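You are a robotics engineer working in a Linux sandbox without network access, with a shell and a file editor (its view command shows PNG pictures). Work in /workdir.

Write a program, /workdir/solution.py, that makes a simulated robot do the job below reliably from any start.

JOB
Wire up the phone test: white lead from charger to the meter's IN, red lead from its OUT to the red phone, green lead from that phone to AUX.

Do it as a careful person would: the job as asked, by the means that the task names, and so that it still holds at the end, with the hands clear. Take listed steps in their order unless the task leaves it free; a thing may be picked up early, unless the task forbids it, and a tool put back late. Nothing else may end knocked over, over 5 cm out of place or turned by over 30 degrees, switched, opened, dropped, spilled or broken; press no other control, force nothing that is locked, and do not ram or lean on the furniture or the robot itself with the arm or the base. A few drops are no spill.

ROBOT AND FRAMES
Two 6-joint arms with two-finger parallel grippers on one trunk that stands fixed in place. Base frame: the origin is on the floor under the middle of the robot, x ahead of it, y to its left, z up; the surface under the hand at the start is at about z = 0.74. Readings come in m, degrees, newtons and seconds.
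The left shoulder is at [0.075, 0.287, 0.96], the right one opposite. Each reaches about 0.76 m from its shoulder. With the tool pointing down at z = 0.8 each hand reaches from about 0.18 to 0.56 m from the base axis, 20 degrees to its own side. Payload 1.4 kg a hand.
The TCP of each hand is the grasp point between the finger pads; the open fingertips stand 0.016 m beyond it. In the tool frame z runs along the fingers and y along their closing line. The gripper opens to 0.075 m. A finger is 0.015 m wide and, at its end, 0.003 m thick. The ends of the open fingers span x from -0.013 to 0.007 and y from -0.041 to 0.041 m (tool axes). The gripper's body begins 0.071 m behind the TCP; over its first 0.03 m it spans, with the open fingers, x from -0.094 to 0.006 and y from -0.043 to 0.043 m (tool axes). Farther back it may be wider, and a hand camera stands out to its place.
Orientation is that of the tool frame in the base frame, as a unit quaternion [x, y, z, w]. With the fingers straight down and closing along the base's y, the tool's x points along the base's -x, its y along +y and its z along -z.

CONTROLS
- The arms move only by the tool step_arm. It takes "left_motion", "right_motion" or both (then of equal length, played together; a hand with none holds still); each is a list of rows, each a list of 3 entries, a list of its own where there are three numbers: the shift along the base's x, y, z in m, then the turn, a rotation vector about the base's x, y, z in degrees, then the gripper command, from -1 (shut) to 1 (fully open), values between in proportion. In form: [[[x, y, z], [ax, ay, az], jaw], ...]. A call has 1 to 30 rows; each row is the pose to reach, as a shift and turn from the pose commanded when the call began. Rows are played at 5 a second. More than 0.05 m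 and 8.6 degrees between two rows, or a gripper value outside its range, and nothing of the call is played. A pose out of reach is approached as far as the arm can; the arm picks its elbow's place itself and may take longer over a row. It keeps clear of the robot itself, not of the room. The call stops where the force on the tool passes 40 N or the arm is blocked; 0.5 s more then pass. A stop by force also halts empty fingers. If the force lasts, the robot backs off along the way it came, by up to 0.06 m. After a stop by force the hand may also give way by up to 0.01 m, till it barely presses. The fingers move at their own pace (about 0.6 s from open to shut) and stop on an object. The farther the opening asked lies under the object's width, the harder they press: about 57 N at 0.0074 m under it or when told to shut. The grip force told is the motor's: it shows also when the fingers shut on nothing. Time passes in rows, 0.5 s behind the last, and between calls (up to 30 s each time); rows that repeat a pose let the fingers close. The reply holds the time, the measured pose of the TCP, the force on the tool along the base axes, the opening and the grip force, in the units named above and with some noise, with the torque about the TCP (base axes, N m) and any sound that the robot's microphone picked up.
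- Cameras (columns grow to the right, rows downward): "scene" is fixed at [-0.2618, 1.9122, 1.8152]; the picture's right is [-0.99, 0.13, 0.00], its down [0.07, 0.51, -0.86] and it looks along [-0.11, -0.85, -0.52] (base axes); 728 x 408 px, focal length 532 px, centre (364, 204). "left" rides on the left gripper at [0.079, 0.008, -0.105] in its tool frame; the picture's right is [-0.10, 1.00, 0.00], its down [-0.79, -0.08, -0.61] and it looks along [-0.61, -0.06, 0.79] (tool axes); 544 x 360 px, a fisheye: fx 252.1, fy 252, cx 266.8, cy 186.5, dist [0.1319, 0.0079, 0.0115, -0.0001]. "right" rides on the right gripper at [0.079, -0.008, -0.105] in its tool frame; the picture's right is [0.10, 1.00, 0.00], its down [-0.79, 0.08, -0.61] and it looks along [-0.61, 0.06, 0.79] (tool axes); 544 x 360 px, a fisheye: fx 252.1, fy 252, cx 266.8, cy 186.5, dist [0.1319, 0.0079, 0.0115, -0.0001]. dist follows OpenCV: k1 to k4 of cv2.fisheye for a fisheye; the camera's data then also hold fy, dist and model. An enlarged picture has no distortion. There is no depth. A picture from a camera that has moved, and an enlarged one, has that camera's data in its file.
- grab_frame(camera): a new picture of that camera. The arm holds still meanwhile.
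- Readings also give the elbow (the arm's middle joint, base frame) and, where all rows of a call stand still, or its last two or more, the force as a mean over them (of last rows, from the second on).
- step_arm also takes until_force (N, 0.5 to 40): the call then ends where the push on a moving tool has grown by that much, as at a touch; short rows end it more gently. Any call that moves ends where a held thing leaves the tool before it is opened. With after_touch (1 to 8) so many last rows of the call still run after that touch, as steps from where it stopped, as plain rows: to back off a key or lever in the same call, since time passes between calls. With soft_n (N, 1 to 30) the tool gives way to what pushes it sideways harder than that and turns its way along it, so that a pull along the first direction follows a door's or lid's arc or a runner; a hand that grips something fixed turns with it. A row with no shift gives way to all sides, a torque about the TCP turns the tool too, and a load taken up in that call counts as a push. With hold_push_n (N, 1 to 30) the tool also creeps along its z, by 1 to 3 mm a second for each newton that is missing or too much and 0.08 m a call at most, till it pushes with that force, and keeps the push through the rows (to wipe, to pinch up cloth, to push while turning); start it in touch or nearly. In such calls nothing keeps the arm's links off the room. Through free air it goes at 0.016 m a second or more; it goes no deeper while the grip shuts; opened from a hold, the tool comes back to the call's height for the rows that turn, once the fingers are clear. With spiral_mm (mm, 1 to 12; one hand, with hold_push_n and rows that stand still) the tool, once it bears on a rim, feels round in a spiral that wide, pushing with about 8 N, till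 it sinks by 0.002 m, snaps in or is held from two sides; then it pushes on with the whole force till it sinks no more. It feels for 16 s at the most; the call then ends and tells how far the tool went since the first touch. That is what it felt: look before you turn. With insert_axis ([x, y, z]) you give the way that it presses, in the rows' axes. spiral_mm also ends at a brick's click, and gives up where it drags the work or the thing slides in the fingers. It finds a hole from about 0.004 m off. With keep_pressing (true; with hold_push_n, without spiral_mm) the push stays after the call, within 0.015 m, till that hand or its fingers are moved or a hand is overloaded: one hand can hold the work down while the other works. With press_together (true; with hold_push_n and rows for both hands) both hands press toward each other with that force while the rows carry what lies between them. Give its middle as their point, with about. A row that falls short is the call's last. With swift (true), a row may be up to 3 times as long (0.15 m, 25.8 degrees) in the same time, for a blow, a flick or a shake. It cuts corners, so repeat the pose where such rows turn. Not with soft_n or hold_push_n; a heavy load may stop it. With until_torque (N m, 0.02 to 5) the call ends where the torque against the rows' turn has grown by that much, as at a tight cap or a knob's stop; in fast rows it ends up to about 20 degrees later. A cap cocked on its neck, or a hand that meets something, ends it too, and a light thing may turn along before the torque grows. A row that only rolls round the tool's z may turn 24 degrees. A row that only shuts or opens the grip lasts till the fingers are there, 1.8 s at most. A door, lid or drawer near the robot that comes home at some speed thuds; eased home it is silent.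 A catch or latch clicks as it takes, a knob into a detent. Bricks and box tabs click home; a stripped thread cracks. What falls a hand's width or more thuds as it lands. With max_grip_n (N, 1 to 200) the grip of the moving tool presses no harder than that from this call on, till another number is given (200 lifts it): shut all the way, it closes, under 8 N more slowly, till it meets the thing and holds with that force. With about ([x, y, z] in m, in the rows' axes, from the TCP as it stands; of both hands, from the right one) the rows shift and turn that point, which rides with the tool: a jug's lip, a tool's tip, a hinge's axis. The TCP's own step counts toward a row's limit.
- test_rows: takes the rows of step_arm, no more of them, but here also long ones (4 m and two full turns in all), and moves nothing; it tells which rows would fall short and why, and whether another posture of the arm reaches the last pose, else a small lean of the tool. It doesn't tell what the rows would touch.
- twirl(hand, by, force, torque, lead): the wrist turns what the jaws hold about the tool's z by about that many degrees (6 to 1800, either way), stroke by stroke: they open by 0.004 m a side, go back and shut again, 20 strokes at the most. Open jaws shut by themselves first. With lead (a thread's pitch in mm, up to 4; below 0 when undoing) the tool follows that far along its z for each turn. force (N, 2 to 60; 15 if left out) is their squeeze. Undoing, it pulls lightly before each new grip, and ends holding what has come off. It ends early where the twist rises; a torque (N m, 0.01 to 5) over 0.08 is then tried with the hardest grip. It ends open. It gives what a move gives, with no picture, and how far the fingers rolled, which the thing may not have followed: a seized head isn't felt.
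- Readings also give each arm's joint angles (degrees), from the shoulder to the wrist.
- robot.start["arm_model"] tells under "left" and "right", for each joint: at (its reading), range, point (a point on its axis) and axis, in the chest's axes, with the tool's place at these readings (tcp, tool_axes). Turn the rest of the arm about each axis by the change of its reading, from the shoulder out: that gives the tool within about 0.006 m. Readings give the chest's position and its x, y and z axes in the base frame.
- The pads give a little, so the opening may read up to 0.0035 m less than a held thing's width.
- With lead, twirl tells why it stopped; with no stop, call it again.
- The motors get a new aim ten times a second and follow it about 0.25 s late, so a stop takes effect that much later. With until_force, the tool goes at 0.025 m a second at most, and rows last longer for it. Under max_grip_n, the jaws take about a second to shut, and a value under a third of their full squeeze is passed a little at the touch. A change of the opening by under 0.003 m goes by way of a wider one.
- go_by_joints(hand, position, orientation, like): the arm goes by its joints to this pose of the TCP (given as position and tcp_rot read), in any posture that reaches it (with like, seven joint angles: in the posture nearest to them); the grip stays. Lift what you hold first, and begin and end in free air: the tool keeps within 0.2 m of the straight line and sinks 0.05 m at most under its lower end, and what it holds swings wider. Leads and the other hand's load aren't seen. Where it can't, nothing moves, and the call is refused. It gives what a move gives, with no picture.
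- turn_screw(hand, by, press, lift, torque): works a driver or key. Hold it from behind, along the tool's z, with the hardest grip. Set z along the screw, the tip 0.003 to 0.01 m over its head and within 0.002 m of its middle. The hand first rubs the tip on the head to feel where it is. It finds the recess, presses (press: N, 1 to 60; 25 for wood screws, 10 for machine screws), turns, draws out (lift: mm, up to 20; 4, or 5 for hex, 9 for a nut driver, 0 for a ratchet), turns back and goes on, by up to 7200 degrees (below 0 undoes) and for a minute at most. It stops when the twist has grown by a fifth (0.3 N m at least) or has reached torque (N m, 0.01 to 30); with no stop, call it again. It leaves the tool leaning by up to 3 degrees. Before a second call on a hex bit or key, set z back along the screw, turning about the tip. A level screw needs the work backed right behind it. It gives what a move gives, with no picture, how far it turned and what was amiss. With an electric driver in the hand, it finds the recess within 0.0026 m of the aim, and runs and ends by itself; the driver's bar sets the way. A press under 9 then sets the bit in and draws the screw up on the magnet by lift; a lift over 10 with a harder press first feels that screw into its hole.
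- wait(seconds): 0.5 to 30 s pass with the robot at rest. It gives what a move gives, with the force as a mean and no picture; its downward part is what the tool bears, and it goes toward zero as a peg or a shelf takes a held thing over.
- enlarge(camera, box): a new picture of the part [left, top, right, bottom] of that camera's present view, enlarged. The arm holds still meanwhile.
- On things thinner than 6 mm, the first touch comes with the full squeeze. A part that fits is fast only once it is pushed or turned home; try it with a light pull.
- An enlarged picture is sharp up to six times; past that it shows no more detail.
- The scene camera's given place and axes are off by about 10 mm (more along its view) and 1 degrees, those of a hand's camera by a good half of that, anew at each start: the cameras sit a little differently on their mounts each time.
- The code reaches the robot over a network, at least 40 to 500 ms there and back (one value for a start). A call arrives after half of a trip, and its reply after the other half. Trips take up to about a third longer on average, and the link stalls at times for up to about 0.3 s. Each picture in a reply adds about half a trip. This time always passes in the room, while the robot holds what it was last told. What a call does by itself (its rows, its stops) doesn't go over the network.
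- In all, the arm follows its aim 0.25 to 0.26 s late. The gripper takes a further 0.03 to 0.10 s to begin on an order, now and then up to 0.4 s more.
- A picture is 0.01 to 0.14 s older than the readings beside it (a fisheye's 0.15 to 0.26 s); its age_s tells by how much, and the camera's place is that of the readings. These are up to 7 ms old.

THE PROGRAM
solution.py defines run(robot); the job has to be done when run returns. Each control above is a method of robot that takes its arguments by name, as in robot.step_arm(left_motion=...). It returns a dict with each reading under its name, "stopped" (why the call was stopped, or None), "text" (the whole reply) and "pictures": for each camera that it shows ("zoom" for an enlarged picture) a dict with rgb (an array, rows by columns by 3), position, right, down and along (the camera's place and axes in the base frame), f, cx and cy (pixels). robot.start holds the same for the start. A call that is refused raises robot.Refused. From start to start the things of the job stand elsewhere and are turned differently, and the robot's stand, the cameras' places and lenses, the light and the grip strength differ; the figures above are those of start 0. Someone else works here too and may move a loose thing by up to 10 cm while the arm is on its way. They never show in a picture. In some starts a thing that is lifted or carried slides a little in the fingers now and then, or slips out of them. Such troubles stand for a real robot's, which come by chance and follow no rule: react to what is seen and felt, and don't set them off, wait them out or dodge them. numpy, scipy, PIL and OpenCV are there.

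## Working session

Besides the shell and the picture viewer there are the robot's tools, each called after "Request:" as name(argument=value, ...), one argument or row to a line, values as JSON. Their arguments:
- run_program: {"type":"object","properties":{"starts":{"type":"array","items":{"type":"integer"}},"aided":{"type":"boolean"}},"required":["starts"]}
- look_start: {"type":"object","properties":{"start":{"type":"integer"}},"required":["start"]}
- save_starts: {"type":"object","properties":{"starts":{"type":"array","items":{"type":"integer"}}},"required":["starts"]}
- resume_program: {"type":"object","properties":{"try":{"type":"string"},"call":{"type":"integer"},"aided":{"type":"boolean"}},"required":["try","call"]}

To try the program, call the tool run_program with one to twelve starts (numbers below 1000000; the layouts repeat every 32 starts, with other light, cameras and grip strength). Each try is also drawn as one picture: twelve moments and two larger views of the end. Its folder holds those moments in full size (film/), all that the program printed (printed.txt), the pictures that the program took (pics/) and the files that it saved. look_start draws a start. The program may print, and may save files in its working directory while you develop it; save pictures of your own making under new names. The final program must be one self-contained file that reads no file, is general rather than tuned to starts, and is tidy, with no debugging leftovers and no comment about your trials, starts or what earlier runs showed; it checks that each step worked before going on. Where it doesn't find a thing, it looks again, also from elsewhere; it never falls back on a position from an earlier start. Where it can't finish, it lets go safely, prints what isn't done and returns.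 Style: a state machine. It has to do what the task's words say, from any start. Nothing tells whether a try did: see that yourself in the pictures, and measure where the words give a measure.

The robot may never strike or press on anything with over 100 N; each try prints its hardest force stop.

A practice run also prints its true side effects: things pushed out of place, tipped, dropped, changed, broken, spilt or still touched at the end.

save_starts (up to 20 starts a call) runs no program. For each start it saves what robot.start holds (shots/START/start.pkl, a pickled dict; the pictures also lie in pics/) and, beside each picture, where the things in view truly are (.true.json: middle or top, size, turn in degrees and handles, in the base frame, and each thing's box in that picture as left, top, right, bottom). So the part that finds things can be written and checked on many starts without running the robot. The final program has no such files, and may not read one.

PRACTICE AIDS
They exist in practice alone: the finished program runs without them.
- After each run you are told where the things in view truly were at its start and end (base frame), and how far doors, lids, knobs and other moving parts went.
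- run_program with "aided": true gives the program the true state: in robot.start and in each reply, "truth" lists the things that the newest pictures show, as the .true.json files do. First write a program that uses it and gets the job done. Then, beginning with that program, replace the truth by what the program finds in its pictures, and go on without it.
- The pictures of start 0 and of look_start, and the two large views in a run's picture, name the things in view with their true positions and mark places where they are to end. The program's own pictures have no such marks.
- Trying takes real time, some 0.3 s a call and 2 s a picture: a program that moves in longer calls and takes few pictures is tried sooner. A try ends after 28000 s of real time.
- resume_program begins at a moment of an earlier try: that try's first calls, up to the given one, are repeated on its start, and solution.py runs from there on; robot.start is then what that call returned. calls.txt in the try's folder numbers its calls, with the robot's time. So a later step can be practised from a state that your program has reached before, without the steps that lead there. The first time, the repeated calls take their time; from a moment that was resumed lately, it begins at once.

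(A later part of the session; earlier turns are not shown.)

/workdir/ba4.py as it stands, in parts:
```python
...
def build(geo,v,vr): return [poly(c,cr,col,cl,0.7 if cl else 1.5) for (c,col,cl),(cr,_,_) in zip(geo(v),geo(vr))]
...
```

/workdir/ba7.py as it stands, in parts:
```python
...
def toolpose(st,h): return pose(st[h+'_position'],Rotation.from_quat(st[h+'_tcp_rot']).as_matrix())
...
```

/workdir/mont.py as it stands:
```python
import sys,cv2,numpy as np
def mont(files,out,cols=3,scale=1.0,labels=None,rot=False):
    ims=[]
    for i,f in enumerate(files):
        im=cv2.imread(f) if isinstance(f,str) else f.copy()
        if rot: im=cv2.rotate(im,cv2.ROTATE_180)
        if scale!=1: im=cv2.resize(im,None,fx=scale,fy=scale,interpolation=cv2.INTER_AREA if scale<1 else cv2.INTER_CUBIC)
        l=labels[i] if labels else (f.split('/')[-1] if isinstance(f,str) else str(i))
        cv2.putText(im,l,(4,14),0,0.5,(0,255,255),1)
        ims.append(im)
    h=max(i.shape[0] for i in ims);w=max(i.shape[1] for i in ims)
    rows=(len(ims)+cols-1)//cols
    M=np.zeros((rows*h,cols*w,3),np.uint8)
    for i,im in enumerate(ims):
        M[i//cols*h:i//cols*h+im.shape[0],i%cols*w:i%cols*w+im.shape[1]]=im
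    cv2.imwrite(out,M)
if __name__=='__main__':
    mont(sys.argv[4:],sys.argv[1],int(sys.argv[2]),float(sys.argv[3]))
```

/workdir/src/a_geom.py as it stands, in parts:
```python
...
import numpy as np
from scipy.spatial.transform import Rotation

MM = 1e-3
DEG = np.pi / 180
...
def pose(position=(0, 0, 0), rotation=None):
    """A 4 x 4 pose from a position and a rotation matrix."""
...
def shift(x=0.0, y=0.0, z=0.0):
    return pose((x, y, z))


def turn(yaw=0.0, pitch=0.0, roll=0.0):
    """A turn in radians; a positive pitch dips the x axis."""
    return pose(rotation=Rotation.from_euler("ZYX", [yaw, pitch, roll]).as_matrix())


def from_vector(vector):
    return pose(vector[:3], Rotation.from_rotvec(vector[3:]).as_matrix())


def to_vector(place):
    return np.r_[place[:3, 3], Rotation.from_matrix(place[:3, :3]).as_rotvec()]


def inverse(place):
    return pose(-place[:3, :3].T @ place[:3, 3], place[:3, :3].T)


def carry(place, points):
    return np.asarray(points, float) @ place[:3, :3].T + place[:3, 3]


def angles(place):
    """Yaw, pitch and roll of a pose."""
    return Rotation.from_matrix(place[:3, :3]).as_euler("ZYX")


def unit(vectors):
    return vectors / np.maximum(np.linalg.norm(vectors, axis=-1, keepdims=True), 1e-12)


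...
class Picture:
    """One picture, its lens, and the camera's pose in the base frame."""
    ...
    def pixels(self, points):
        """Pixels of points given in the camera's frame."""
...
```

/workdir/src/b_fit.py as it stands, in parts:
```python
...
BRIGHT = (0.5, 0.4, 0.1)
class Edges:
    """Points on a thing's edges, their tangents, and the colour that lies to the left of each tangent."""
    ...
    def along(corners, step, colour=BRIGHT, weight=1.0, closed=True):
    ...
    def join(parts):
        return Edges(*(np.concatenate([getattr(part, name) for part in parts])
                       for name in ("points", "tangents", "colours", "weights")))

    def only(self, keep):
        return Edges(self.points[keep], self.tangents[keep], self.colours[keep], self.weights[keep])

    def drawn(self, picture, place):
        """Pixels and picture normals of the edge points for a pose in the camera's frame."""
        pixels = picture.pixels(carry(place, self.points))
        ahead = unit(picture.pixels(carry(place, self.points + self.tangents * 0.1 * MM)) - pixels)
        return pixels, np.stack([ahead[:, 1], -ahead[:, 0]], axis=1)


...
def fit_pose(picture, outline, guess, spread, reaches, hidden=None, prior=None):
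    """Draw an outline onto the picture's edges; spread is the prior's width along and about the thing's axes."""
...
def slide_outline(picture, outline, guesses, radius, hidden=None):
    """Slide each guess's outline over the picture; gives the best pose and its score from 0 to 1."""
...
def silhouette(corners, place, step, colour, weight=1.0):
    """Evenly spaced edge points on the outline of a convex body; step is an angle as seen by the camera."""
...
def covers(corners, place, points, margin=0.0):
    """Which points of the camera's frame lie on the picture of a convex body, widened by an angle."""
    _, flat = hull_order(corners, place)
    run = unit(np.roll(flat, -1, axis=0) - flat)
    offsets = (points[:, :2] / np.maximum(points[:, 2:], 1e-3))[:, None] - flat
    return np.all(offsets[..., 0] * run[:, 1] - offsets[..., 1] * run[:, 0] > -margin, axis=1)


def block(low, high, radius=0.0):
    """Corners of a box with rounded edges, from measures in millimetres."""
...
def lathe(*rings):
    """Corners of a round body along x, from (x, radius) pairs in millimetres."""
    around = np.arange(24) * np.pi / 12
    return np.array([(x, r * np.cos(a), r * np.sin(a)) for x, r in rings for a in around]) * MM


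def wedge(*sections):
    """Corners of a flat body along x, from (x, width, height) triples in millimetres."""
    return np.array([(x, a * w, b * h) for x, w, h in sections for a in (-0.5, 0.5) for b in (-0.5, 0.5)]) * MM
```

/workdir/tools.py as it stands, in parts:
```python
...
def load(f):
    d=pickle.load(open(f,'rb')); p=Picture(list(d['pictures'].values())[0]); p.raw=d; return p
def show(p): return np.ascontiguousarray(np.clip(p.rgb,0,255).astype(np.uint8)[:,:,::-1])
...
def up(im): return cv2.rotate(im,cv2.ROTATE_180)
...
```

```bash
cd /workdir && cat > src/d_things.py <<'EOF'


TABLE_Z = 0.74
SOCKET_Z = TABLE_Z + 36 * MM
RED, GREEN, WHITE = (1.0, -0.5, -0.5), (-0.5, 1.0, -0.5), (0.1, 0.3, 0.6)
YELLOW, DARK, STEEL, ANY = (0.6, 0.3, -0.9), (-0.4, -0.4, -0.2), (0.0, 0.6, 0.4), (0.0, 0.0, 0.0)


def stroke(corners, colour=BRIGHT, closed=True):
    """Edge points along corners given in millimetres."""
    return Edges.along(np.asarray(corners, float) * MM, 0.9 * MM, colour, closed=closed)


def letters(text):
    shapes = [np.array([pair.split(",") for pair in shape.split()], float) / 10 for shape in text.split("/")]
    return [stroke(np.insert(shape, 0, 0, axis=1)) for shape in shapes]


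def slot(y, width, height, colour=BRIGHT, turning=1):
    """The border of a rectangle on a face; the colour lies outside it, or inside with turning -1."""
    return stroke([(0, y + a * width / 2, b * height / 2) for a, b in ((1, 1), (-1, 1), (-1, -1), (1, -1))][::turning], colour)


def oval(y, z, across, up, colour=BRIGHT, turning=1):
    around = np.linspace(0, 2 * np.pi * turning, 24 if across < 10 else 60, endpoint=False)
    return stroke(np.c_[0 * around, y + across * np.cos(around), z + up * np.sin(around)], colour)


class Look:
    """A bolted-down device: x runs into its face, y to the left, z up, from its first socket."""

    def __init__(self, low, high, colour, marks):
        self.low, self.high = np.array(low) * MM, np.array(high) * MM
        self.corners = block(low, high, 2.0)
        self.colour, self.marks = colour, Edges.join(marks)

    def fine(self, place):
        return self.marks

    def coarse(self, place):
        if self.colour is None:
            return self.marks
        return Edges.join([self.marks, silhouette(self.corners, place, 0.003, self.colour)])


LOOKS = {
    "charger": Look((0, -35.3, -36), (95, 35.3, 34), WHITE, letters(CHARGER_PRINT) + [slot(0, 12.8, 5.5)]),
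    "meter": Look((0, -73, -36), (82, 21, 34), YELLOW,
                  letters(METER_PRINT) + [slot(0, 9.2, 3.4), slot(-51.9, 12.8, 5.4)]),
    "phone": Look((0, -44, -36), (150, 37, 8), None, [
        slot(0, 9.1, 3.4), slot(0, 10.7, 5.0, STEEL, -1), oval(-28, 0, 2.1, 2.1), oval(-28, 0, 2.9, 2.9, STEEL, -1),
        stroke([(0.3, 24, -3.6), (0.3, -32, -3.6)], RED, False), stroke([(2.7, -31, 4.4), (2.7, 23, 4.4)], RED, False),
        stroke([(10, 30.9, 4.4), (87, 30.9, 4.4)], RED, False), stroke([(87, -38.6, 4.4), (10, -38.6, 4.4)], RED, False),
        stroke([(58.3, 12.4, 5), (36.6, 10.9, 5), (39.3, -27.8, 5), (61, -26.3, 5)]),
        stroke([(30.3, -32, -38.3), (30.3, 20, -38.3)], BRIGHT, False)]),
    "speaker": Look((0, -92, -36), (66, 23, 43), DARK, letters(SPEAKER_PRINT) + [
        oval(0, 0, 2.05, 2.05), oval(0, 0, 2.9, 2.9, turning=-1), oval(-56.2, 2.6, 26.7, 28.8),
        oval(-56.2, 2.6, 28.6, 30.7, turning=-1), stroke([(0, -57, -35.9), (0, 19, -35.9)], BRIGHT, False)]),
}


class Shape:
    """A plug: x runs along it to its tip, from the middle of its body's front."""

    def __init__(self, name, size, body, metal, sleeve):
        self.name, self.body, self.metal, self.sleeve = name, body, metal, sleeve
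        self.length, self.width, self.height = np.array(size) * MM
        self.reach = metal[:, 0].max()
        self.cord = lathe((sleeve[:, 0].min() / MM, 2), (sleeve[:, 0].min() / MM - 30, 2))

    def outline(self, place, colour):
        parts = []
        for corners, shade, weight, nearer in ((self.body, colour, 1.0, (self.sleeve, self.cord)),
                                               (self.metal, ANY, 0.3, (self.body,)),
                                               (self.sleeve, colour, 0.5, (self.body, self.cord))):
            edges = silhouette(corners, place, 0.003, shade, weight)
            points = carry(place, edges.points)
            parts.append(edges.only(~np.any([covers(other, place, points, 0.003) for other in nearer], axis=0)))
        return Edges.join(parts)


WIDE = Shape("wide plug", (28, 16, 9), block((-28, -8, -4.5), (0, 8, 4.5), 2.0),
             wedge((0, 12, 4.6), (7.1, 12, 4.6), (9.1, 10.7, 1.5)), lathe((-28, 3.35), (-37, 2.55)))
SMALL = Shape("small plug", (25.7, 12.4, 7.9), block((-25.7, -6.2, -3.95), (0, 6.2, 3.95), 2.0),
              wedge((0, 8.3, 2.4), (4.6, 8.3, 2.4), (6.5, 7, 1)), lathe((-25.7, 3.35), (-35.9, 2.45)))
JACK = Shape("jack plug", (26, 9, 9), lathe((0, 4.2), (-0.3, 4.5), (-25.7, 4.5), (-26, 4.2)),
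             lathe((0, 1.75), (11.8, 1.75), (13.3, 1.1), (14, 0.2)), lathe((-26, 3.4), (-35.3, 2.6)))


def finger(side, opening, sections):
    """Corners of a piece of a finger, from (z, front x, back x, thickness) in the tool's frame."""
    return np.array([(x, side * (opening / MM / 2 + y), z) for z, front, back, thickness in sections
                     for x, y in ((front, 0), (back - 0.5, 0), (back, thickness), ((front + back) / 2, thickness))]) * MM


FINGER_TIP = ((16, -3.9, 7, 2.7), (14, -5.6, 7, 3.2), (-9, -25.5, 6.5, 7.4))
FINGER_ROOT = ((-9, -25.5, 6.5, 7.4), (-40, -63, 6.5, 24), (-71, -94, 6.5, 30))
EOF
cat > src/e_hand.py <<'EOF'


# ---------------------------------------------------------------- the hands

JOINTS = [0, 1, 3, 4, 5, 6]
JOINT_STIFFNESS = np.array([338.0, 250.0, 250.0, 13.0, 15.0, 13.0])
FULL_OPENING = 0.075
FINGERS_DOWN = pose(rotation=np.diag([-1.0, 1.0, -1.0]))
HEEL = np.array([7.0, 0.0, 16.0]) * MM


def stance(position, yaw=0.0, tilt=0.0):
    """A tool pose with the fingers tilted forward from straight down."""
    return pose(position) @ turn(yaw, -tilt) @ FINGERS_DOWN


def between(start, end, part):
    swing = Rotation.from_matrix(end[:3, :3] @ start[:3, :3].T).as_rotvec()
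    return pose(start[:3, 3] + part * (end[:3, 3] - start[:3, 3]),
                Rotation.from_rotvec(part * swing).as_matrix() @ start[:3, :3])


def difference(start, end):
    """Shift and rotation vector, in the base's axes, that lead from one pose to another."""
    return np.r_[end[:3, 3] - start[:3, 3], Rotation.from_matrix(end[:3, :3] @ start[:3, :3].T).as_rotvec()]


def moved(place, step):
    """A pose after a shift and a turn about its own origin, in the base's axes."""
    return pose(place[:3, 3] + step[:3], Rotation.from_rotvec(step[3:]).as_matrix() @ place[:3, :3])


class Arm:
    """The kinematics of one arm."""

    def __init__(self, start, side):
        model = start["arm_model"][side]
        chest = pose(start["chest position"], np.array(start["chest axes"]).T)
        self.at = np.radians(model["at"])[JOINTS]
        self.limits = np.radians(model["range"])[JOINTS]
        self.points = carry(chest, model["point"])[JOINTS]
        self.axes = unit(np.array(model["axis"])[JOINTS] @ chest[:3, :3].T)
        self.tool = chest @ pose(model["tcp"], Rotation.from_matrix(np.array(model["tool_axes"]).T).as_matrix())

    def forward(self, joints):
        """The tool's pose and the Jacobian."""
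        chain, points, axes = np.eye(4), [], []
        for point, axis, angle in zip(self.points, self.axes, joints - self.at):
            points.append(carry(chain, point))
            axes.append(chain[:3, :3] @ axis)
            chain = chain @ pose(point, Rotation.from_rotvec(axis * angle).as_matrix()) @ pose(-point)
        tool = chain @ self.tool
        return tool, np.c_[np.cross(axes, tool[:3, 3] - np.array(points)), axes].T

    def solve(self, goal, joints):
        """Joint angles for a pose, near the given ones; None if it is out of reach."""
        for _ in range(30):
            tool, jacobian = self.forward(joints)
            miss = difference(tool, goal)
            if np.abs(miss).max() < 1e-4:
                inside = (joints > self.limits[:, 0] + 2 * DEG) & (joints < self.limits[:, 1] - 2 * DEG)
                return joints if inside.all() else None
            step = np.linalg.solve(jacobian.T @ jacobian + 1e-4 * np.eye(6), jacobian.T @ miss)
            joints = joints + step / max(1.0, np.abs(step).max() / 0.4)
        return None


class Hand:
    """One arm with its gripper and camera. Poses are true ones: the readings with their known error taken out."""

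    def __init__(self, robot, side):
        self.robot, self.side, self.arm = robot, side, Arm(robot.start, side)
        self.note(robot.start)
        self.aim, self.opening = self.read, FULL_OPENING
        self.lens = Picture(robot.start["pictures"][side])
        self.told_mount = inverse(self.read) @ self.lens.told
        self.mount = self.told_mount
        self.error = np.eye(4)
        self.balance = np.ones(3)

    def note(self, reply):
        self.reply = reply
        self.read = pose(reply[self.side + "_position"], Rotation.from_quat(reply[self.side + "_tcp_rot"]).as_matrix())
        self.joints = np.radians(reply[self.side + "_joint angles"])[JOINTS]
        self.width = reply[self.side + "_width"]

    @property
    def place(self):
        return self.read @ self.error

    def drive(self, aims, step=0.035, rest=2, opening=None, **options):
        """Lead the motors' aim through poses; False if a call was stopped."""
        self.opening = self.opening if opening is None else opening
        path = [self.aim]
        for aim in aims:
            start, change = path[-1], difference(path[-1], aim)
            count = int(max(np.linalg.norm(change[:3]) / step, np.linalg.norm(change[3:]) / (7 * DEG))) + 1
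            path += [between(start, aim, (k + 1) / count) for k in range(count)]
        path = path[1:] + path[-1:] * rest
        for first in range(0, len(path), 30):
            changes = [difference(self.aim, aim) for aim in path[first:first + 30]]
            rows = [[change[:3].tolist(), np.degrees(change[3:]).tolist(), 2 * self.opening / FULL_OPENING - 1]
                    for change in changes]
            self.note(self.robot.step_arm(**{self.side + "_motion": rows}, **options))
            if self.reply["stopped"]:
                self.aim = self.read
                return False
            self.aim = path[first + len(rows) - 1]
        return True

    def go(self, *goals, **options):
        return self.drive([goal @ inverse(self.error) for goal in goals], **options)

    def nudge(self, goal, **options):
        """Move the aim by what the hand still lacks of a goal, which also takes up the joints' sag."""
        return self.drive([moved(self.aim, difference(self.read, goal @ inverse(self.error)))], **options)

    def grip(self, opening, **options):
        return self.drive([], opening=opening, **options)

    def look(self, point, radius):
        """An enlarged picture round a point of the base frame; radius is an angle."""
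        middle = self.lens.pixels(carry(inverse(self.place @ self.mount), point))
        half = np.clip(radius * self.lens.focal[0], 45, 170)
        middle = np.clip(middle, half, [self.lens.width - half, self.lens.height - half])
        reply = self.robot.enlarge(camera=self.side, box=[int(v) for v in (*(middle - half), *(middle + half))])
        picture = Picture(reply["pictures"]["zoom"], balance=self.balance)
        self.read = picture.told @ inverse(self.told_mount)
        picture.place = self.place @ self.mount
        return picture

    def hides(self, points, margin=0.006):
        """Which points of the camera's frame lie behind the fingers or the gripper's body."""
        tool = inverse(self.mount)
        pieces = [finger(side, self.width, part) for side in (-1, 1) for part in (FINGER_TIP, FINGER_ROOT)]
        pieces.append(block((-94, -48, -90), (6.5, 48, -54)))
        return np.any([covers(piece, tool, points, margin) for piece in pieces], axis=0)
EOF
cat > t_mask.py <<'EOF'
from tools import *
for f in 'c_print d_things e_hand'.split(): exec(open(f'src/{f}.py').read())
ims=[]
for s,h,n in ((1,'left','top'),(3,'right','top')):
    p=load(f'runs/007_start{s}/{n}_{h}.pkl'); z=load(f'runs/007_start{s}/tips_{h}.pkl'); st=p.raw['state']
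    import ba7
    v=pickle.load(open('ba7.pkl','rb')); G=inverse(z.place)@ba7.toolpose(z.raw['state'],h); f=ba7.mk(0.0225)
    T,sc=slide_outline(z,lambda T:f(v,T,v),[shift(0,0,z_)@G for z_ in np.arange(-.012,.0121,.002)],130)
    T=G@shift(*(inverse(G)@T)[:3,3]); T=fit_pose(z,lambda T:f(v,T,v),T,[.005]*3+[.003]*3,[12,8,6,4]).place
    im=cv2.resize(show(p),None,fx=2,fy=2)
    for piece in [finger(side,0.0225,part) for side in (-1,1) for part in (FINGER_TIP,FINGER_ROOT)]+[block((-94,-48,-90),(6.5,48,-54))]:
        e=silhouette(piece,T,0.005,BRIGHT); px,_=e.drawn(p,T)
        for u,w in px*2+.5: cv2.circle(im,(int(u),int(w)),1,(0,255,0),-1)
    ims.append(up(im)[:450,200:900])
mont(ims,'view/a.png',2,1)
EOF
python t_mask.py
```

```text
(no output)
```

View /workdir/view/a.png

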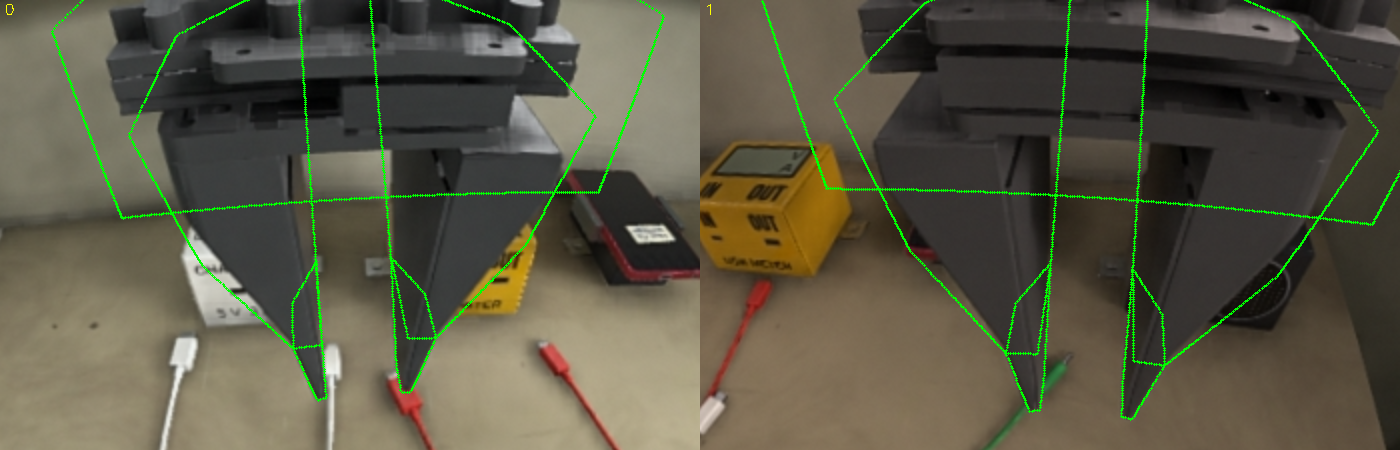

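```bash
cd /workdir && sed -i 's/FINGER_ROOT = .*/FINGER_ROOT = ((-9, -25.5, 6.5, 7.4), (-40, -63, 6.5, 22), (-62, -90, 6.5, 28))/' src/d_things.py && sed -i 's/(6.5, 48, -54)/(6.5, 48, -60)/' src/e_hand.py && cat > src/f_see.py <<'EOF'


# ---------------------------------------------------------------- seeing

def spread(length, angle):
    return [length] * 3 + [angle] * 3


def find_mount(hand):
    """Place the camera on the hand from where it sees the tips of the open fingers."""
    tool, heels, rays = inverse(hand.told_mount), [], []
    for side in (-1, 1):
        tip = finger(side, FULL_OPENING, FINGER_TIP)

        def outline(place):
            edges = silhouette(tip, place, 0.002, DARK)
            return edges.only(edges.points[:, 2] > -8 * MM)

        heel = HEEL + (0, side * FULL_OPENING / 2, 0)
        picture = hand.look(carry(hand.place, heel - (0, 0, 6 * MM)), 0.2)
        guess, _ = slide_outline(picture, outline, [shift(0, 0, z) @ tool for z in (-8 * MM, 0, 8 * MM)], 170)
        guess = pose(carry(guess, heel) - carry(tool, heel)) @ tool
        fit = fit_pose(picture, outline, guess, spread(5 * MM, 0.5 * DEG), (10, 6, 4, 3, 2))
        if fit.share < 0.6:
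            return False
        heels.append(heel)
        rays.append(unit(carry(fit.place, heel)))

    def misses(step):
        return np.r_[(unit(carry(tool @ from_vector(step), heels)) - rays).ravel() / 0.0005, step / spread(6 * MM, 0.5 * DEG)]

    hand.mount = inverse(tool @ from_vector(least_squares(misses, np.zeros(6), x_scale=MM).x))
    return True


def find_device(hand, picture, look):
    """Search a wide picture for a device and fit it in a closer one; gives its pose in the camera's frame."""
    camera = inverse(picture.place)
    guesses = [camera @ pose((x, picture.place[1, 3] + y, SOCKET_Z)) @ turn(roll=roll)
               for x in np.arange(0.43, 0.63, 0.025) for y in np.arange(-0.18, 0.22, 0.065) for roll in (-3 * DEG, 3 * DEG)]
    guess, score = slide_outline(picture, look.coarse, guesses, 45)
    middle = carry(guess, (0, (look.low[1] + look.high[1]) / 2, 0))
    close = hand.look(carry(picture.place, middle), 0.07 / np.linalg.norm(middle))
    guesses = [pose(middle * farther) @ guess @ turn(yaw, 0, roll) for farther in (-0.05, -0.025, 0, 0.025, 0.05)
               for yaw in (-5 * DEG, 0, 5 * DEG) for roll in (-3 * DEG, 0, 3 * DEG)]
    guess, _ = slide_outline(close, look.coarse, guesses, 40, hand.hides)
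    guess = fit_pose(close, look.coarse, guess, spread(0.02, 5 * DEG), (8, 6, 4), hand.hides).place
    return fit_pose(close, look.fine, guess, spread(0.02, 5 * DEG), (5, 4, 3, 2, 2), hand.hides)
EOF
sed -i 's/^from scipy.spatial.transform import Rotation/from scipy.optimize import least_squares\nfrom scipy.spatial.transform import Rotation/' src/a_geom.py
cat > dev_rec.py <<'EOF'


import pickle as _pk
class _Rec:
    def __init__(s, r):
        s.r, s.start, s.Refused, s.f, s.n = r, r.start, r.Refused, open('rec.pkl', 'wb'), 0
        _pk.dump(('start', {}, r.start), s.f)
    def __getattr__(s, name):
        def call(**kw):
            s.n += 1
            try:
                out = getattr(s.r, name)(**kw)
            except s.Refused as e:
                _pk.dump((name, kw, 'REFUSED ' + str(e)), s.f); s.f.flush(); raise
            _pk.dump((name, kw, out), s.f); s.f.flush()
            return out
        return call
_run = run
_R = None
def run(robot):
    global _R
    _R = _Rec(robot)
    _run(_R)
_logf = None
def log(*a):
    global _logf
    if _logf is None: _logf = open('log.txt', 'w')
    with np.printoptions(precision=1, suppress=True, linewidth=200):
        print(_R.n if _R else '', *[round(x, 2) if isinstance(x, float) else x for x in a], file=_logf, flush=True)
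def pv(T):
    return np.r_[T[:3, 3] * 1e3, np.degrees(angles(T))]
def dbg(name, picture, outline, place, hidden=None):
    pass
EOF
cat > build.sh <<'EOF'
#!/bin/bash
# build.sh main.py : development build
cd /workdir; cat src/[a-f]_*.py "$@" dev_rec.py > solution.py
EOF
chmod +x build.sh
cat > x_cal.py <<'EOF'


def run(robot):
    import pickle
    hands = {s: Hand(robot, s) for s in ("left", "right")}
    out = []
    for s, sign, names in (("left", 1, ("charger", "meter", "phone")), ("right", -1, ("meter", "phone", "speaker"))):
        hand = hands[s]
        other = hands["right" if s == "left" else "left"]
        other.go(stance((0.26, -sign * 0.36, 1.0), 0, 10 * DEG))
        hand.go(stance((0.29, sign * 0.15, 0.88)), rest=3)
        log(s, find_mount(hand), to_vector(hand.told_mount @ inverse(hand.mount)) * [1e3, 1e3, 1e3, 57.3, 57.3, 57.3])
        found = {}
        for name in names:
            y = dict(charger=0.25, meter=0.08, phone=-0.09, speaker=-0.27)[name]
            hand.go(stance((0.34, y, 0.91), 0, 35 * DEG), rest=3)
            wide = hand.look((0.51, y, SOCKET_Z), 0.6)
            fit = find_device(hand, wide, LOOKS[name])
            place = wide.place @ fit.place
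            log(s, name, fit.share, pv(place))
            out.append((s, name, hand.joints, hand.read, hand.mount, fit.place, fit.share))
            if fit.share < 0.6 or name == names[1]:
                continue
            x, y = place[:2, 3]
            for dx, dy, z, yaw, tilt in ((-0.10, 0, 0.83, 0, 35), (-0.11, 0.07, 0.83, -25, 30), (-0.11, -0.07, 0.83, 25, 30), (-0.10, 0.0, 0.86, 0, 15), (-0.17, 0.0, 0.81, 0, 35)):
                hand.go(stance((x + dx, y + dy, z), yaw * DEG, tilt * DEG), rest=3)
                look = LOOKS[name]
                middle = carry(place, (0, (look.low[1] + look.high[1]) / 2, 0))
                close = hand.look(middle, 0.3)
                guess = inverse(close.place) @ place
                guess, _ = slide_outline(close, look.coarse, [pose(guess[:3, 3] * f) @ guess @ turn(0, 0, r * DEG) for f in (-0.03, 0, 0.03) for r in (-2, 0, 2)], 70, hand.hides)
                fit = fit_pose(close, look.fine, guess, spread(0.02, 5 * DEG), (6, 5, 4, 3, 2, 2), hand.hides)
                log('   ', fit.share, pv(close.place @ fit.place))
                out.append((s, name, hand.joints, hand.read, hand.mount, fit.place, fit.share))
    pickle.dump((out, {s: vars(h.arm) for s, h in hands.items()}), open('cal.pkl', 'wb'))
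EOF
./build.sh x_cal.py && python -c "import solution"
```

```text
(no output)
```

Request:
run_program(
  starts=[0,1,2,6,11],
)

```text
start 0: the program ran to its end; ended at 107 s after 66 calls; force stops 0; side effects: none; picture: runs/009_start0/film.png
truly, at the start (base frame, m): white lead middle [0.38, 0.304, 0.742]; white wide plug middle [0.497, 0.314, 0.744], turned -113.0 degrees; white small plug middle [0.441, 0.213, 0.744], turned -113.0 degrees; red lead middle [0.276, -0.009, 0.742]; red wide plug middle [0.36, 0.076, 0.744], turned -73.0 degrees; red small plug middle [0.382, -0.042, 0.744], turned -74.0 degrees; green lead middle [0.287, -0.127, 0.742]; green jack plug middle [0.406, -0.099, 0.744], turned -105.0 degrees; green jack plug middle [0.362, -0.211, 0.744], turned -105.0 degrees; burnt charging board middle [0.3, 0.44, 0.743], turned -90.0 degrees
truly, at the end (base frame, m): white lead middle [0.38, 0.304, 0.742]; white wide plug middle [0.497, 0.314, 0.744], turned -113.0 degrees; white small plug middle [0.441, 0.213, 0.744], turned -113.0 degrees; red lead middle [0.276, -0.009, 0.742]; red wide plug middle [0.36, 0.076, 0.744], turned -73.0 degrees; red small plug middle [0.382, -0.042, 0.744], turned -74.0 degrees; green lead middle [0.287, -0.127, 0.742]; green jack plug middle [0.406, -0.099, 0.744], turned -105.0 degrees; green jack plug middle [0.362, -0.211, 0.744], turned -105.0 degrees; burnt charging board middle [0.3, 0.44, 0.743], turned -90.0 degrees; new charging board middle [0.35, 0.55, 0.751], turned -90.0 degrees; board rest middle [0.35, 0.55, 0.744], turned -90.0 degrees

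start 1: the program ran to its end; ended at 135 s after 66 calls; force stops 0; side effects: none; picture: runs/009_start1/film.png
truly, at the start (base frame, m): white lead middle [0.39, 0.276, 0.742]; white wide plug middle [0.496, 0.328, 0.744], turned -92.0 degrees; white small plug middle [0.479, 0.213, 0.744], turned -92.0 degrees; red lead middle [0.366, 0.077, 0.742]; red wide plug middle [0.449, 0.163, 0.744], turned -73.0 degrees; red small plug middle [0.472, 0.044, 0.744], turned -73.0 degrees; green lead middle [0.354, -0.239, 0.742]; green jack plug middle [0.431, -0.144, 0.744], turned -67.0 degrees; green jack plug middle [0.466, -0.26, 0.744], turned -67.0 degrees; burnt charging board middle [0.35, 0.49, 0.743], turned -90.0 degrees
truly, at the end (base frame, m): white lead middle [0.39, 0.276, 0.742]; white wide plug middle [0.496, 0.328, 0.744], turned -92.0 degrees; white small plug middle [0.479, 0.213, 0.744], turned -92.0 degrees; red lead middle [0.366, 0.077, 0.742]; red wide plug middle [0.449, 0.163, 0.744], turned -73.0 degrees; red small plug middle [0.472, 0.044, 0.744], turned -73.0 degrees; green lead middle [0.354, -0.239, 0.742]; green jack plug middle [0.431, -0.144, 0.744], turned -67.0 degrees; green jack plug middle [0.466, -0.26, 0.744], turned -67.0 degrees; burnt charging board middle [0.35, 0.49, 0.743], turned -90.0 degrees; board rest middle [0.4, 0.6, 0.744], turned -90.0 degrees; new charging board middle [0.4, 0.6, 0.751], turned -90.0 degrees

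start 2: the program ran to its end; ended at 121 s after 66 calls; force stops 1, the hardest at 51 N; side effects: none; picture: runs/009_start2/film.png
truly, at the start (base frame, m): white lead middle [0.338, 0.306, 0.742]; white wide plug middle [0.385, 0.414, 0.744], turned -52.0 degrees; white small plug middle [0.446, 0.316, 0.744], turned -52.0 degrees; red lead middle [0.336, 0.112, 0.742]; red wide plug middle [0.455, 0.106, 0.744], turned -122.0 degrees; red small plug middle [0.38, 0.011, 0.744], turned -122.0 degrees; green lead middle [0.326, -0.074, 0.742]; green jack plug middle [0.442, -0.037, 0.744], turned -101.0 degrees; green jack plug middle [0.408, -0.153, 0.744], turned -101.0 degrees; burnt charging board middle [0.3, 0.54, 0.743], turned -90.0 degrees
truly, at the end (base frame, m): white lead middle [0.338, 0.306, 0.742]; white wide plug middle [0.385, 0.414, 0.744], turned -52.0 degrees; white small plug middle [0.446, 0.316, 0.744], turned -52.0 degrees; red lead middle [0.336, 0.112, 0.742]; red wide plug middle [0.455, 0.106, 0.744], turned -122.0 degrees; red small plug middle [0.38, 0.011, 0.744], turned -122.0 degrees; green lead middle [0.326, -0.074, 0.742]; green jack plug middle [0.442, -0.037, 0.744], turned -101.0 degrees; green jack plug middle [0.408, -0.153, 0.744], turned -101.0 degrees; burnt charging board middle [0.3, 0.54, 0.743], turned -90.0 degrees; board rest middle [0.35, 0.65, 0.744], turned -90.0 degrees; new charging board middle [0.35, 0.65, 0.751], turned -90.0 degrees

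start 6: the program ran to its end; ended at 110 s after 66 calls; force stops 0; side effects: none; picture: runs/009_start6/film.png
truly, at the start (base frame, m): white lead middle [0.321, 0.162, 0.742]; white wide plug middle [0.439, 0.161, 0.744], turned -119.0 degrees; white small plug middle [0.372, 0.066, 0.744], turned -119.0 degrees; red lead middle [0.356, -0.022, 0.742]; red wide plug middle [0.451, 0.05, 0.744], turned -82.0 degrees; red small plug middle [0.455, -0.07, 0.744], turned -82.0 degrees; green lead middle [0.213, -0.255, 0.741]; green jack plug middle [0.287, -0.158, 0.744], turned -66.0 degrees; green jack plug middle [0.325, -0.272, 0.744], turned -66.0 degrees; burnt charging board middle [0.3, 0.39, 0.743], turned -90.0 degrees; new charging board middle [0.35, 0.5, 0.751], turned -90.0 degrees; board rest middle [0.35, 0.5, 0.744], turned -90.0 degrees; phone leaflet middle [0.566, 0.69, 0.882], turned -90.0 degrees
truly, at the end (base frame, m): white lead middle [0.321, 0.162, 0.742]; white wide plug middle [0.439, 0.161, 0.744], turned -119.0 degrees; white small plug middle [0.372, 0.066, 0.744], turned -119.0 degrees; red lead middle [0.356, -0.022, 0.742]; red wide plug middle [0.451, 0.05, 0.744], turned -82.0 degrees; red small plug middle [0.455, -0.07, 0.744], turned -82.0 degrees; green lead middle [0.213, -0.255, 0.741]; green jack plug middle [0.287, -0.158, 0.744], turned -66.0 degrees; green jack plug middle [0.325, -0.272, 0.744], turned -66.0 degrees; burnt charging board middle [0.3, 0.39, 0.743], turned -90.0 degrees; new charging board middle [0.35, 0.5, 0.751], turned -90.0 degrees; board rest middle [0.35, 0.5, 0.744], turned -90.0 degrees; phone leaflet middle [0.566, 0.69, 0.882], turned -90.0 degrees

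start 11: the program ran to its end; ended at 115 s after 66 calls; force stops 0; side effects: none; picture: runs/009_start11/film.png
truly, at the start (base frame, m): white lead middle [0.252, 0.167, 0.743]; white wide plug middle [0.366, 0.196, 0.745], turned -103.0 degrees; white small plug middle [0.326, 0.088, 0.744], turned -104.0 degrees; red lead middle [0.345, 0.162, 0.742]; red wide plug middle [0.455, 0.208, 0.744], turned -96.0 degrees; red small plug middle [0.43, 0.09, 0.744], turned -96.0 degrees; green lead middle [0.239, -0.156, 0.742]; green jack plug middle [0.34, -0.087, 0.744], turned -84.0 degrees; green jack plug middle [0.34, -0.208, 0.744], turned -84.0 degrees; burnt charging board middle [0.3, 0.49, 0.743], turned -90.0 degrees
truly, at the end (base frame, m): white lead middle [0.252, 0.167, 0.743]; white wide plug middle [0.366, 0.196, 0.745], turned -103.0 degrees; white small plug middle [0.326, 0.088, 0.744], turned -104.0 degrees; red lead middle [0.345, 0.162, 0.742]; red wide plug middle [0.455, 0.208, 0.744], turned -96.0 degrees; red small plug middle [0.43, 0.09, 0.744], turned -96.0 degrees; green lead middle [0.239, -0.156, 0.742]; green jack plug middle [0.34, -0.087, 0.744], turned -84.0 degrees; green jack plug middle [0.34, -0.208, 0.744], turned -84.0 degrees; burnt charging board middle [0.3, 0.49, 0.743], turned -90.0 degrees; board rest middle [0.35, 0.6, 0.744], turned -90.0 degrees; new charging board middle [0.35, 0.6, 0.751], turned -90.0 degrees
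```

```bash
cd /workdir && for s in 0 1 2 6 11; do echo == $s; cat runs/009_start$s/log.txt; done; python - <<'EOF'
import pickle
f=open('/workdir/runs/009_start2/rec.pkl','rb'); n=0
while True:
    try: name,kw,out=pickle.load(f)
    except EOFError: break
    if out.get('stopped'): print(n,name,out['text'])
    n+=1
EOF
```

```text
== 0
4 left True [-4.2  4.1 -2.1 -0.1 -0.   0.1]
7 left charger 1.0 [468.7 230.3 792.6   0.4  -1.3  -0.4]
9     1.0 [467.5 227.9 787.4   0.2  -1.3  -0.5]
11     1.0 [468.3 235.9 787.2   0.1  -1.2   0. ]
13     1.0 [466.2 221.2 785.7   0.4  -1.2  -0.8]
15     1.0 [468.8 228.3 788.    0.2  -1.2  -0.4]
17     1.0 [476.9 228.2 805.3   1.   -5.9  -1.4]
20 left meter 1.0 [465.1  79.6 791.2   0.4  -1.   -1.3]
23 left phone 1.0 [ 464.6 -119.4  790.9    0.4   -0.6   -1.8]
25     1.0 [ 465.  -118.7  787.6    0.5   -0.8   -1.9]
27     1.0 [ 465.2 -115.1  790.6    0.2   -1.    -1.7]
29     1.0 [ 465.2 -125.7  796.8    0.6   -1.4   -2.9]
31     1.0 [ 465.5 -117.8  791.1    0.2   -0.8   -1.6]
33     0.97 [ 461.8 -116.2  789.4    0.6   -1.    -1.9]
37 right True [-0.8  5.4 -3.5  0.1  0.  -0.2]
40 right meter 0.99 [467.2  78.1 781.5  -1.2   1.3   0.6]
42     0.99 [469.1  78.8 778.8  -1.1   1.5   0.7]
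44     1.0 [463.7  78.  780.4  -1.6   1.3  -0.5]
46     1.0 [467.3  75.1 778.4  -1.    2.    0.8]
48     1.0 [466.2  79.1 782.7  -1.6   1.7   0.5]
50     1.0 [467.3  76.  779.6  -1.5   1.3   0.7]
53 right phone 1.0 [ 464.9 -115.8  778.1   -1.     1.7    0.9]
56 right speaker 0.88 [ 459.9 -269.1  779.5   -0.7    1.9    1.8]
58     1.0 [ 462.1 -272.1  775.8   -0.9    1.9    1.8]
60     1.0 [ 462.6 -269.9  776.1   -1.4    1.6    1. ]
62     1.0 [ 462.6 -275.2  779.4   -1.1    2.     2.3]
64     0.92 [ 461.2 -272.3  781.3   -1.7    1.8    1.4]
66     0.99 [ 465.9 -274.3  781.6   -0.6    1.2    1.9]
== 1
4 left True [-5.6 -2.   4.5 -0.  -0.   0.1]
7 left charger 1.0 [510.6 275.8 775.7  -2.4   2.    1.2]
9     1.0 [514.9 277.6 773.6  -2.5   1.9   0.9]
11     1.0 [513.7 279.2 777.   -2.6   1.1   0.2]
13     1.0 [515.6 272.9 774.4  -2.4   2.7   1.1]
15     1.0 [513.4 275.9 779.4  -2.7   1.9   0. ]
17     1.0 [512.3 272.9 771.5  -2.7   1.8   1. ]
20 left meter 1.0 [510.9 137.1 778.9  -2.1   2.1   1.7]
23 left phone 1.0 [513.8 -57.5 780.8  -2.    2.    1.8]
25     1.0 [515.2 -59.7 777.3  -2.3   2.1   1.6]
27     0.91 [513.7 -58.2 778.   -2.7   1.3   0.8]
29     1.0 [513.  -56.4 776.   -2.    3.2   2.4]
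31     1.0 [513.8 -61.3 783.6  -2.7   2.2   0.4]
33     0.98 [514.8 -62.2 775.8  -2.1   1.9   1.7]
37 right True [-9.7 -4.5  8.9  0.2 -0.  -0.2]
40 right meter 1.0 [505.5 144.4 784.4   1.6   1.3   0.3]
42     1.0 [512.3 143.9 783.    1.6   1.3   0.3]
44     1.0 [511.5 148.1 783.6   1.7   1.2   0.6]
46     1.0 [511.9 138.  787.6   2.1  -0.5   0.4]
48     1.0 [511.6 142.  787.9   2.1   0.3   0.7]
50     1.0 [509.3 143.4 783.5   1.4   0.7   0.2]
53 right phone 1.0 [512.2 -57.  787.    2.   -0.1  -0.3]
56 right speaker 1.0 [ 509.5 -225.5  789.5    1.9   -0.6   -1.3]
58     1.0 [ 513.9 -222.2  784.6    2.    -0.2   -1.1]
60     1.0 [ 513.4 -214.1  783.9    2.1    0.8   -0.3]
62     0.99 [ 513.6 -230.4  785.5    1.9   -1.5   -0.9]
64     0.98 [ 514.4 -222.4  788.1    2.    -0.6   -0.2]
66     0.98 [ 509.6 -221.3  784.8    2.6    1.6   -1.1]
== 2
4 left True [-13.    3.9  -8.7  -0.1  -0.    0.1]
7 left charger 1.0 [463.1 330.  781.    0.4   0.8   0.5]
9     1.0 [465.2 330.9 777.4   0.3   0.8   0.2]
11     1.0 [466.1 334.1 779.6   0.3   0.6  -0. ]
13     1.0 [464.1 328.  778.1   0.5   1.1   0.6]
15     1.0 [464.  330.8 781.    0.2   1.1   0.3]
17     1.0 [471.4 331.8 786.    0.1  -1.3   0.4]
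20 left meter 1.0 [463.3 188.4 783.5   0.6   0.8   0.7]
23 left phone 1.0 [466.6  -7.8 784.2   0.6   0.6   0.7]
25     1.0 [467.5  -7.9 781.1   0.4   0.6   0.5]
27     0.92 [467.6  -3.3 780.    0.2   0.5   0.4]
29     1.0 [467.3 -10.9 782.2   0.5   0.8   0.6]
31     1.0 [467.2  -7.7 783.7   0.2   0.9   0.6]
33     1.0 [466.6  -5.5 779.5   0.6   0.5   0.7]
37 right True [-6.7  3.3 -0.  -0.  -0.   0. ]
40 right meter 1.0 [465.7 188.9 796.3  -2.3   0.2   3. ]
42     1.0 [460.2 195.7 789.8  -2.    0.5   3.2]
44     1.0 [460.4 195.9 789.8  -2.1   0.5   3.2]
46     0.99 [469.3 179.9 790.9  -2.3   0.9   1.8]
48     1.0 [464.2 187.6 791.2  -2.3   0.7   1.8]
50     1.0 [460.9 184.  790.4  -2.5   1.    3. ]
53 right phone 1.0 [471.4 -16.3 791.   -2.2   0.5   1.7]
56 right speaker 0.88 [ 466.9 -186.9  787.4   -2.     0.8    0.2]
58     1.0 [ 466.8 -179.6  784.6   -2.2    0.7    0.7]
60     1.0 [ 463.9 -170.4  786.1   -2.2    0.4    1.7]
62     0.98 [ 468.7 -189.8  779.6   -2.     0.9   -0.6]
64     0.88 [ 467.3 -180.4  785.4   -2.3    0.6   -0.1]
66     1.0 [ 462.5 -184.9  783.7   -2.1    1.7    0.5]
== 6
4 left True [ 4.9 -3.5 -9.1 -0.2  0.   0.4]
7 left charger 1.0 [458.7 193.1 764.7   0.1   3.8   2.4]
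9     1.0 [465.5 191.  766.    0.1   3.3   3.2]
11     1.0 [462.7 188.3 763.2  -0.1   4.1   1.5]
13     1.0 [468.4 191.3 776.6  -0.1   2.4   4.3]
15     1.0 [462.2 190.7 772.6  -0.4   3.6   2.9]
17     1.0 [475.6 191.2 775.7   0.7   0.4   2.6]
20 left meter 0.99 [465.1  59.4 772.3  -0.1   2.    4.1]
23 left phone 1.0 [ 473.  -134.7  774.3   -0.2    0.9    4.4]
25     1.0 [ 475.3 -142.5  776.    -0.1    0.8    4.2]
27     0.92 [ 473.3 -140.1  769.2   -0.3    1.2    3.7]
29     1.0 [ 461.  -122.3  759.8    0.6    2.9    7.9]
31     0.98 [ 470.6 -142.4  775.1   -0.6    1.7    3.8]
33     0.83 [ 473.5 -140.7  771.1   -0.2    0.     4.1]
37 right True [-3.3 -2.8 11.1  0.2 -0.  -0.3]
40 right meter 1.0 [457.5  56.  788.2   1.8   1.2   2.9]
42     1.0 [458.6  52.3 786.6   2.    1.1   2.8]
44     1.0 [456.9  58.4 781.9   1.8   1.8   3.2]
46     1.0 [458.2  48.4 793.1   2.2  -0.1   2.8]
48     1.0 [459.2  55.1 789.4   2.1   0.7   3.5]
50     1.0 [456.   55.1 787.6   1.6   1.    3.5]
53 right phone 1.0 [ 465.2 -142.2  787.8    2.1    0.     2.3]
56 right speaker 0.91 [ 468.3 -309.1  796.3    2.6   -1.6    0.6]
58     0.99 [ 466.4 -316.3  791.9    2.3   -1.9   -0.1]
60     1.0 [ 466.3 -305.7  787.6    2.2   -1.3    1.3]
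62     0.96 [ 465.7 -326.   793.1    2.2   -2.5   -0.9]
64     0.89 [ 469.6 -315.9  791.7    1.7   -2.     0.7]
66     0.99 [ 461.3 -314.5  793.9    3.    -1.    -0.1]
== 11
4 left True [-5.5 -3.7  1.1 -0.1 -0.   0.1]
7 left charger 1.0 [468.7 276.1 790.5  -0.6  -1.5  -0.3]
9     1.0 [466.8 279.  787.   -0.6  -1.5  -0.2]
11     1.0 [466.4 285.2 787.5  -0.7  -1.5   0.1]
13     1.0 [466.8 272.1 785.9  -0.4  -1.3  -0.4]
15     1.0 [468.4 278.4 788.1  -0.6  -1.4  -0.4]
17     1.0 [469.4 277.  794.3  -0.7  -2.9  -0.2]
20 left meter 1.0 [466.  128.  789.2  -0.5  -0.9  -1.3]
23 left phone 1.0 [465.9 -70.3 789.5  -0.4  -0.4  -1.6]
25     1.0 [466.3 -66.8 786.8  -0.4  -0.6  -1.6]
27     0.99 [466.1 -63.5 789.8  -0.6  -0.9  -1.8]
29     1.0 [462.3 -69.3 784.8  -0.2  -0.1  -0.9]
31     0.99 [467.2 -68.5 790.1  -0.5  -0.6  -1.9]
33     1.0 [462.8 -67.5 787.6  -0.3  -0.7  -1.8]
37 right True [ 2.9  0.1  0.6  0.2  0.  -0.4]
40 right meter 1.0 [466.1 132.1 787.4  -3.5   1.5   2.9]
42     1.0 [464.5 134.  783.1  -3.3   1.5   3.1]
44     1.0 [462.6 135.5 784.9  -3.4   0.9   2.9]
46     1.0 [469.9 125.  783.   -3.4   2.8   2.3]
48     1.0 [465.3 130.1 785.7  -4.    2.    1.8]
50     1.0 [467.1 126.1 785.3  -4.    1.4   3.4]
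53 right phone 1.0 [467.  -63.6 783.8  -3.2   2.    2.9]
56 right speaker 0.88 [ 465.  -225.1  787.1   -3.2    2.     2.9]
58     1.0 [ 465.4 -225.4  780.3   -3.5    2.     2.8]
60     1.0 [ 463.  -221.4  779.7   -3.9    1.1    2.6]
62     0.89 [ 468.5 -233.7  782.5   -3.5    2.7    2.2]
64     0.86 [ 465.4 -226.7  784.8   -4.     2.1    1.6]
66     1.0 [ 462.2 -229.7  777.5   -2.8    3.1    2.8]
65 step_arm t: 120.2
left_position: [0.269, 0.3614, 1.0076]
left_tcp_rot: [-0.006, 0.998, 0.004, 0.067]
left_ft_force: [0.1, -0.1, -0.4]
left_mean force: [0.9, -0.3, 0.16]
left_torque: [0.01, -0.03, -0.03]
left_width: 0.0749
left_finger_force: 0.0
left_joint angles: [-14.7, -9.1, 0.0, 105.8, 75.8, 88.5, -14.0]
left_elbow: [0.036, 0.2934, 1.2239]
right_position: [0.2915, -0.2627, 0.8087]
right_tcp_rot: [-0.204, 0.938, 0.049, 0.275]
right_ft_force: [1.7, 2.4, 5.5]
right_mean force: [-0.18, 1.48, 8.51]
right_torque: [-0.64, 1.01, -0.16]
right_width: 0.075
right_finger_force: 0.0
right_joint angles: [5.9, -10.3, 0.0, 160.9, -1.9, 81.2, -16.2]
right_elbow: [0.0356, -0.3044, 1.2185]
right joints allow a turn about the tool's z of: [0.0, -100.0]
chest position: [0.0002, -0.0001, 0.9602]
chest axes: [[1.0, 0.0, 0.0], [0.0, 1.0, 0.0], [0.0, 0.0, 1.0]]
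stops so far: 1, the hardest at 51 N
stopped in row 5 (right hand): the force on the tool passed its limit at 51 N (the readings are from after the stop) (hand on the robot's body); the commanded pose is now the measured one
```

```bash
cd /workdir && cat > dev.py <<'EOF'
import os
os.environ['OMP_NUM_THREADS']='1'
from tools import *
for _f in sorted(glob.glob('/workdir/src/[c-z]_*.py')): exec(compile(open(_f).read(),_f,'exec'))
def recs(run):
    f=open(f'/workdir/runs/{run}/rec.pkl','rb'); out=[]
    while True:
        try: out.append(pickle.load(f))
        except EOFError: return out
def pv(T): return np.r_[T[:3,3]*1e3,np.degrees(angles(T))]
U=np.array([1e3,1e3,1e3,57.3,57.3,57.3])
EOF
cat > cal_fit.py <<'EOF'
from dev import *
names=list(LOOKS)
D={}
for s in (0,1,2,6,11):
    out,arms=pickle.load(open(f'runs/009_start{s}/cal.pkl','rb')); A={}
    for h in arms: A[h]=Arm.__new__(Arm); vars(A[h]).update(arms[h])
    obs=[]
    for h,n,q,read,mount,T,share in out:
        if np.degrees(q[2])>152: print('skip',s,h,n,np.degrees(q)); continue
        obs.append((h,names.index(n),q,read,mount,T,A[h].forward(q)[1]))
    D[s]=obs
def solve(obs,mode,sc):
    def true(x,h,read,J):
        e=x[12+9*(h=='right'):][:9]
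        if mode=='tool': return read@from_vector(e[:6])
        T=moved(read,J@e[:6])
        return T if mode=='joint' else T@from_vector(np.r_[0,0,0,e[6:]])
    def raw(x):
        r=[]
        for h,k,q,read,mount,T,J in obs:
            T=T.copy(); T[:3,3]*=sc[k]
            r.append(difference(pose((*x[3*k:3*k+2],SOCKET_Z))@turn(x[3*k+2]),true(x,h,read,J)@mount@T))
        return np.array(r)
    def res(x):
        pr=np.tile([0.03]*6+[0.01]*3,2)
        return np.r_[(raw(x)/spread(0.001,0.3*DEG)).ravel(),x[12:]/pr]
    x=np.zeros(30); x[0:12:3]=0.47
    s=least_squares(res,x,loss='soft_l1'); return s.x,raw(s.x)*U
for mode in ('tool','joint','joint+'):
    R=[]
    for s,obs in D.items():
        x,r=solve(obs,mode,[1,1,1,1]); R.append(r)
        if mode=='joint': print(s,x[:12].reshape(4,3).T*[[1e3],[1e3],[57.3]],'\n',np.degrees(x[12:18]),np.degrees(x[21:27]))
    R=np.concatenate(R); print(mode,R.std(0),np.abs(R).max(0))
    if mode=='joint':
        K=np.concatenate([[o[1] for o in obs] for obs in D.values()])
        for k in range(4): print(names[k],R[K==k].mean(0))
EOF
python cal_fit.py
```

```text
skip 0 left charger [ 19.5  -5.9 155.    2.2  99.4  16. ]
skip 0 right speaker [  7.7 -10.3 158.3   1.3  93.    5.1]
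skip 1 left charger [  5.8  -0.7 153.8  -7.   93.    4.3]
skip 1 right speaker [ -0.3  -0.2 155.7 -12.2  78.8 -17.2]
skip 2 left charger [ -8.7 -10.  158.2   2.1  86.   -6.9]
skip 2 right speaker [  5.9 -10.3 160.9  -1.9  81.2 -16.2]
skip 6 left charger [ 29.6  -4.2 152.7   4.9 104.1  25. ]
skip 6 right speaker [ -3.2  -8.8 157.1   0.5  88.7  -2.5]
skip 11 left charger [  6.9  -9.2 158.1   1.1  93.2   5.3]
skip 11 right speaker [  7.8  -9.6 158.4  -2.4  87.   -4.5]
tool [1.9  2.7  3.19 1.03 0.77 0.22] [12.95 17.82 15.51  4.84  3.33  0.83]
0 [[ 462.39  464.28  469.99  467.71]
 [ 238.89   92.84 -104.54 -264.99]
 [   1.3     1.58    1.48    1.63]] 
 [-1.17  1.26  0.42  0.06  0.07 -0.19] [ 1.47  0.65  0.98 -2.96  0.98 -2.  ]
1 [[ 517.93  515.23  514.04  507.7 ]
 [ 273.92  131.44  -68.92 -231.82]
 [  -0.84   -0.58   -0.74   -0.43]] 
 [ 1.16  0.12  1.69 -3.39  1.19  2.68] [-0.39  0.15  1.93 -1.5   1.13  1.78]
2 [[ 465.39  463.52  464.47  459.77]
 [ 325.92  182.04  -14.66 -182.77]
 [   0.17    0.48    0.29    0.61]] 
 [ 0.78  0.18  1.41 -2.28  0.16  0.65] [-0.77  0.84  0.94 -0.85 -0.66 -3.93]
6 [[ 473.24  467.68  462.19  449.74]
 [ 162.77   21.26 -176.06 -339.19]
 [  -2.63   -2.47   -2.52   -2.43]] 
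 [ 2.12 -0.23  1.45 -5.16 -1.6   0.41] [-1.76  0.75  1.74  0.18  2.48  2.15]
11 [[ 458.    461.17  466.12  465.3 ]
 [ 286.49  141.35  -55.53 -221.96]
 [   1.06    1.61    1.22    1.63]] 
 [-0.58  0.9   0.89  0.08  0.6   0.93] [ 0.94  0.71  1.34 -2.83  0.59 -5.32]
joint [1.51 3.82 2.48 0.59 0.38 0.18] [11.13 15.34 20.3   3.59  2.04  0.76]
charger [ 0.03  0.03 -0.42  0.17  0.26  0.  ]
meter [-0.11  0.25  0.63  0.3   0.39 -0.01]
phone [-0.42  0.49 -0.09 -0.14  0.15  0.01]
speaker [ 0.02 -0.22 -0.28 -0.64  0.59 -0.  ]
joint+ [1.48 3.27 2.44 0.49 0.27 0.17] [11.27 15.17 20.29  3.66  2.02  0.76]
```

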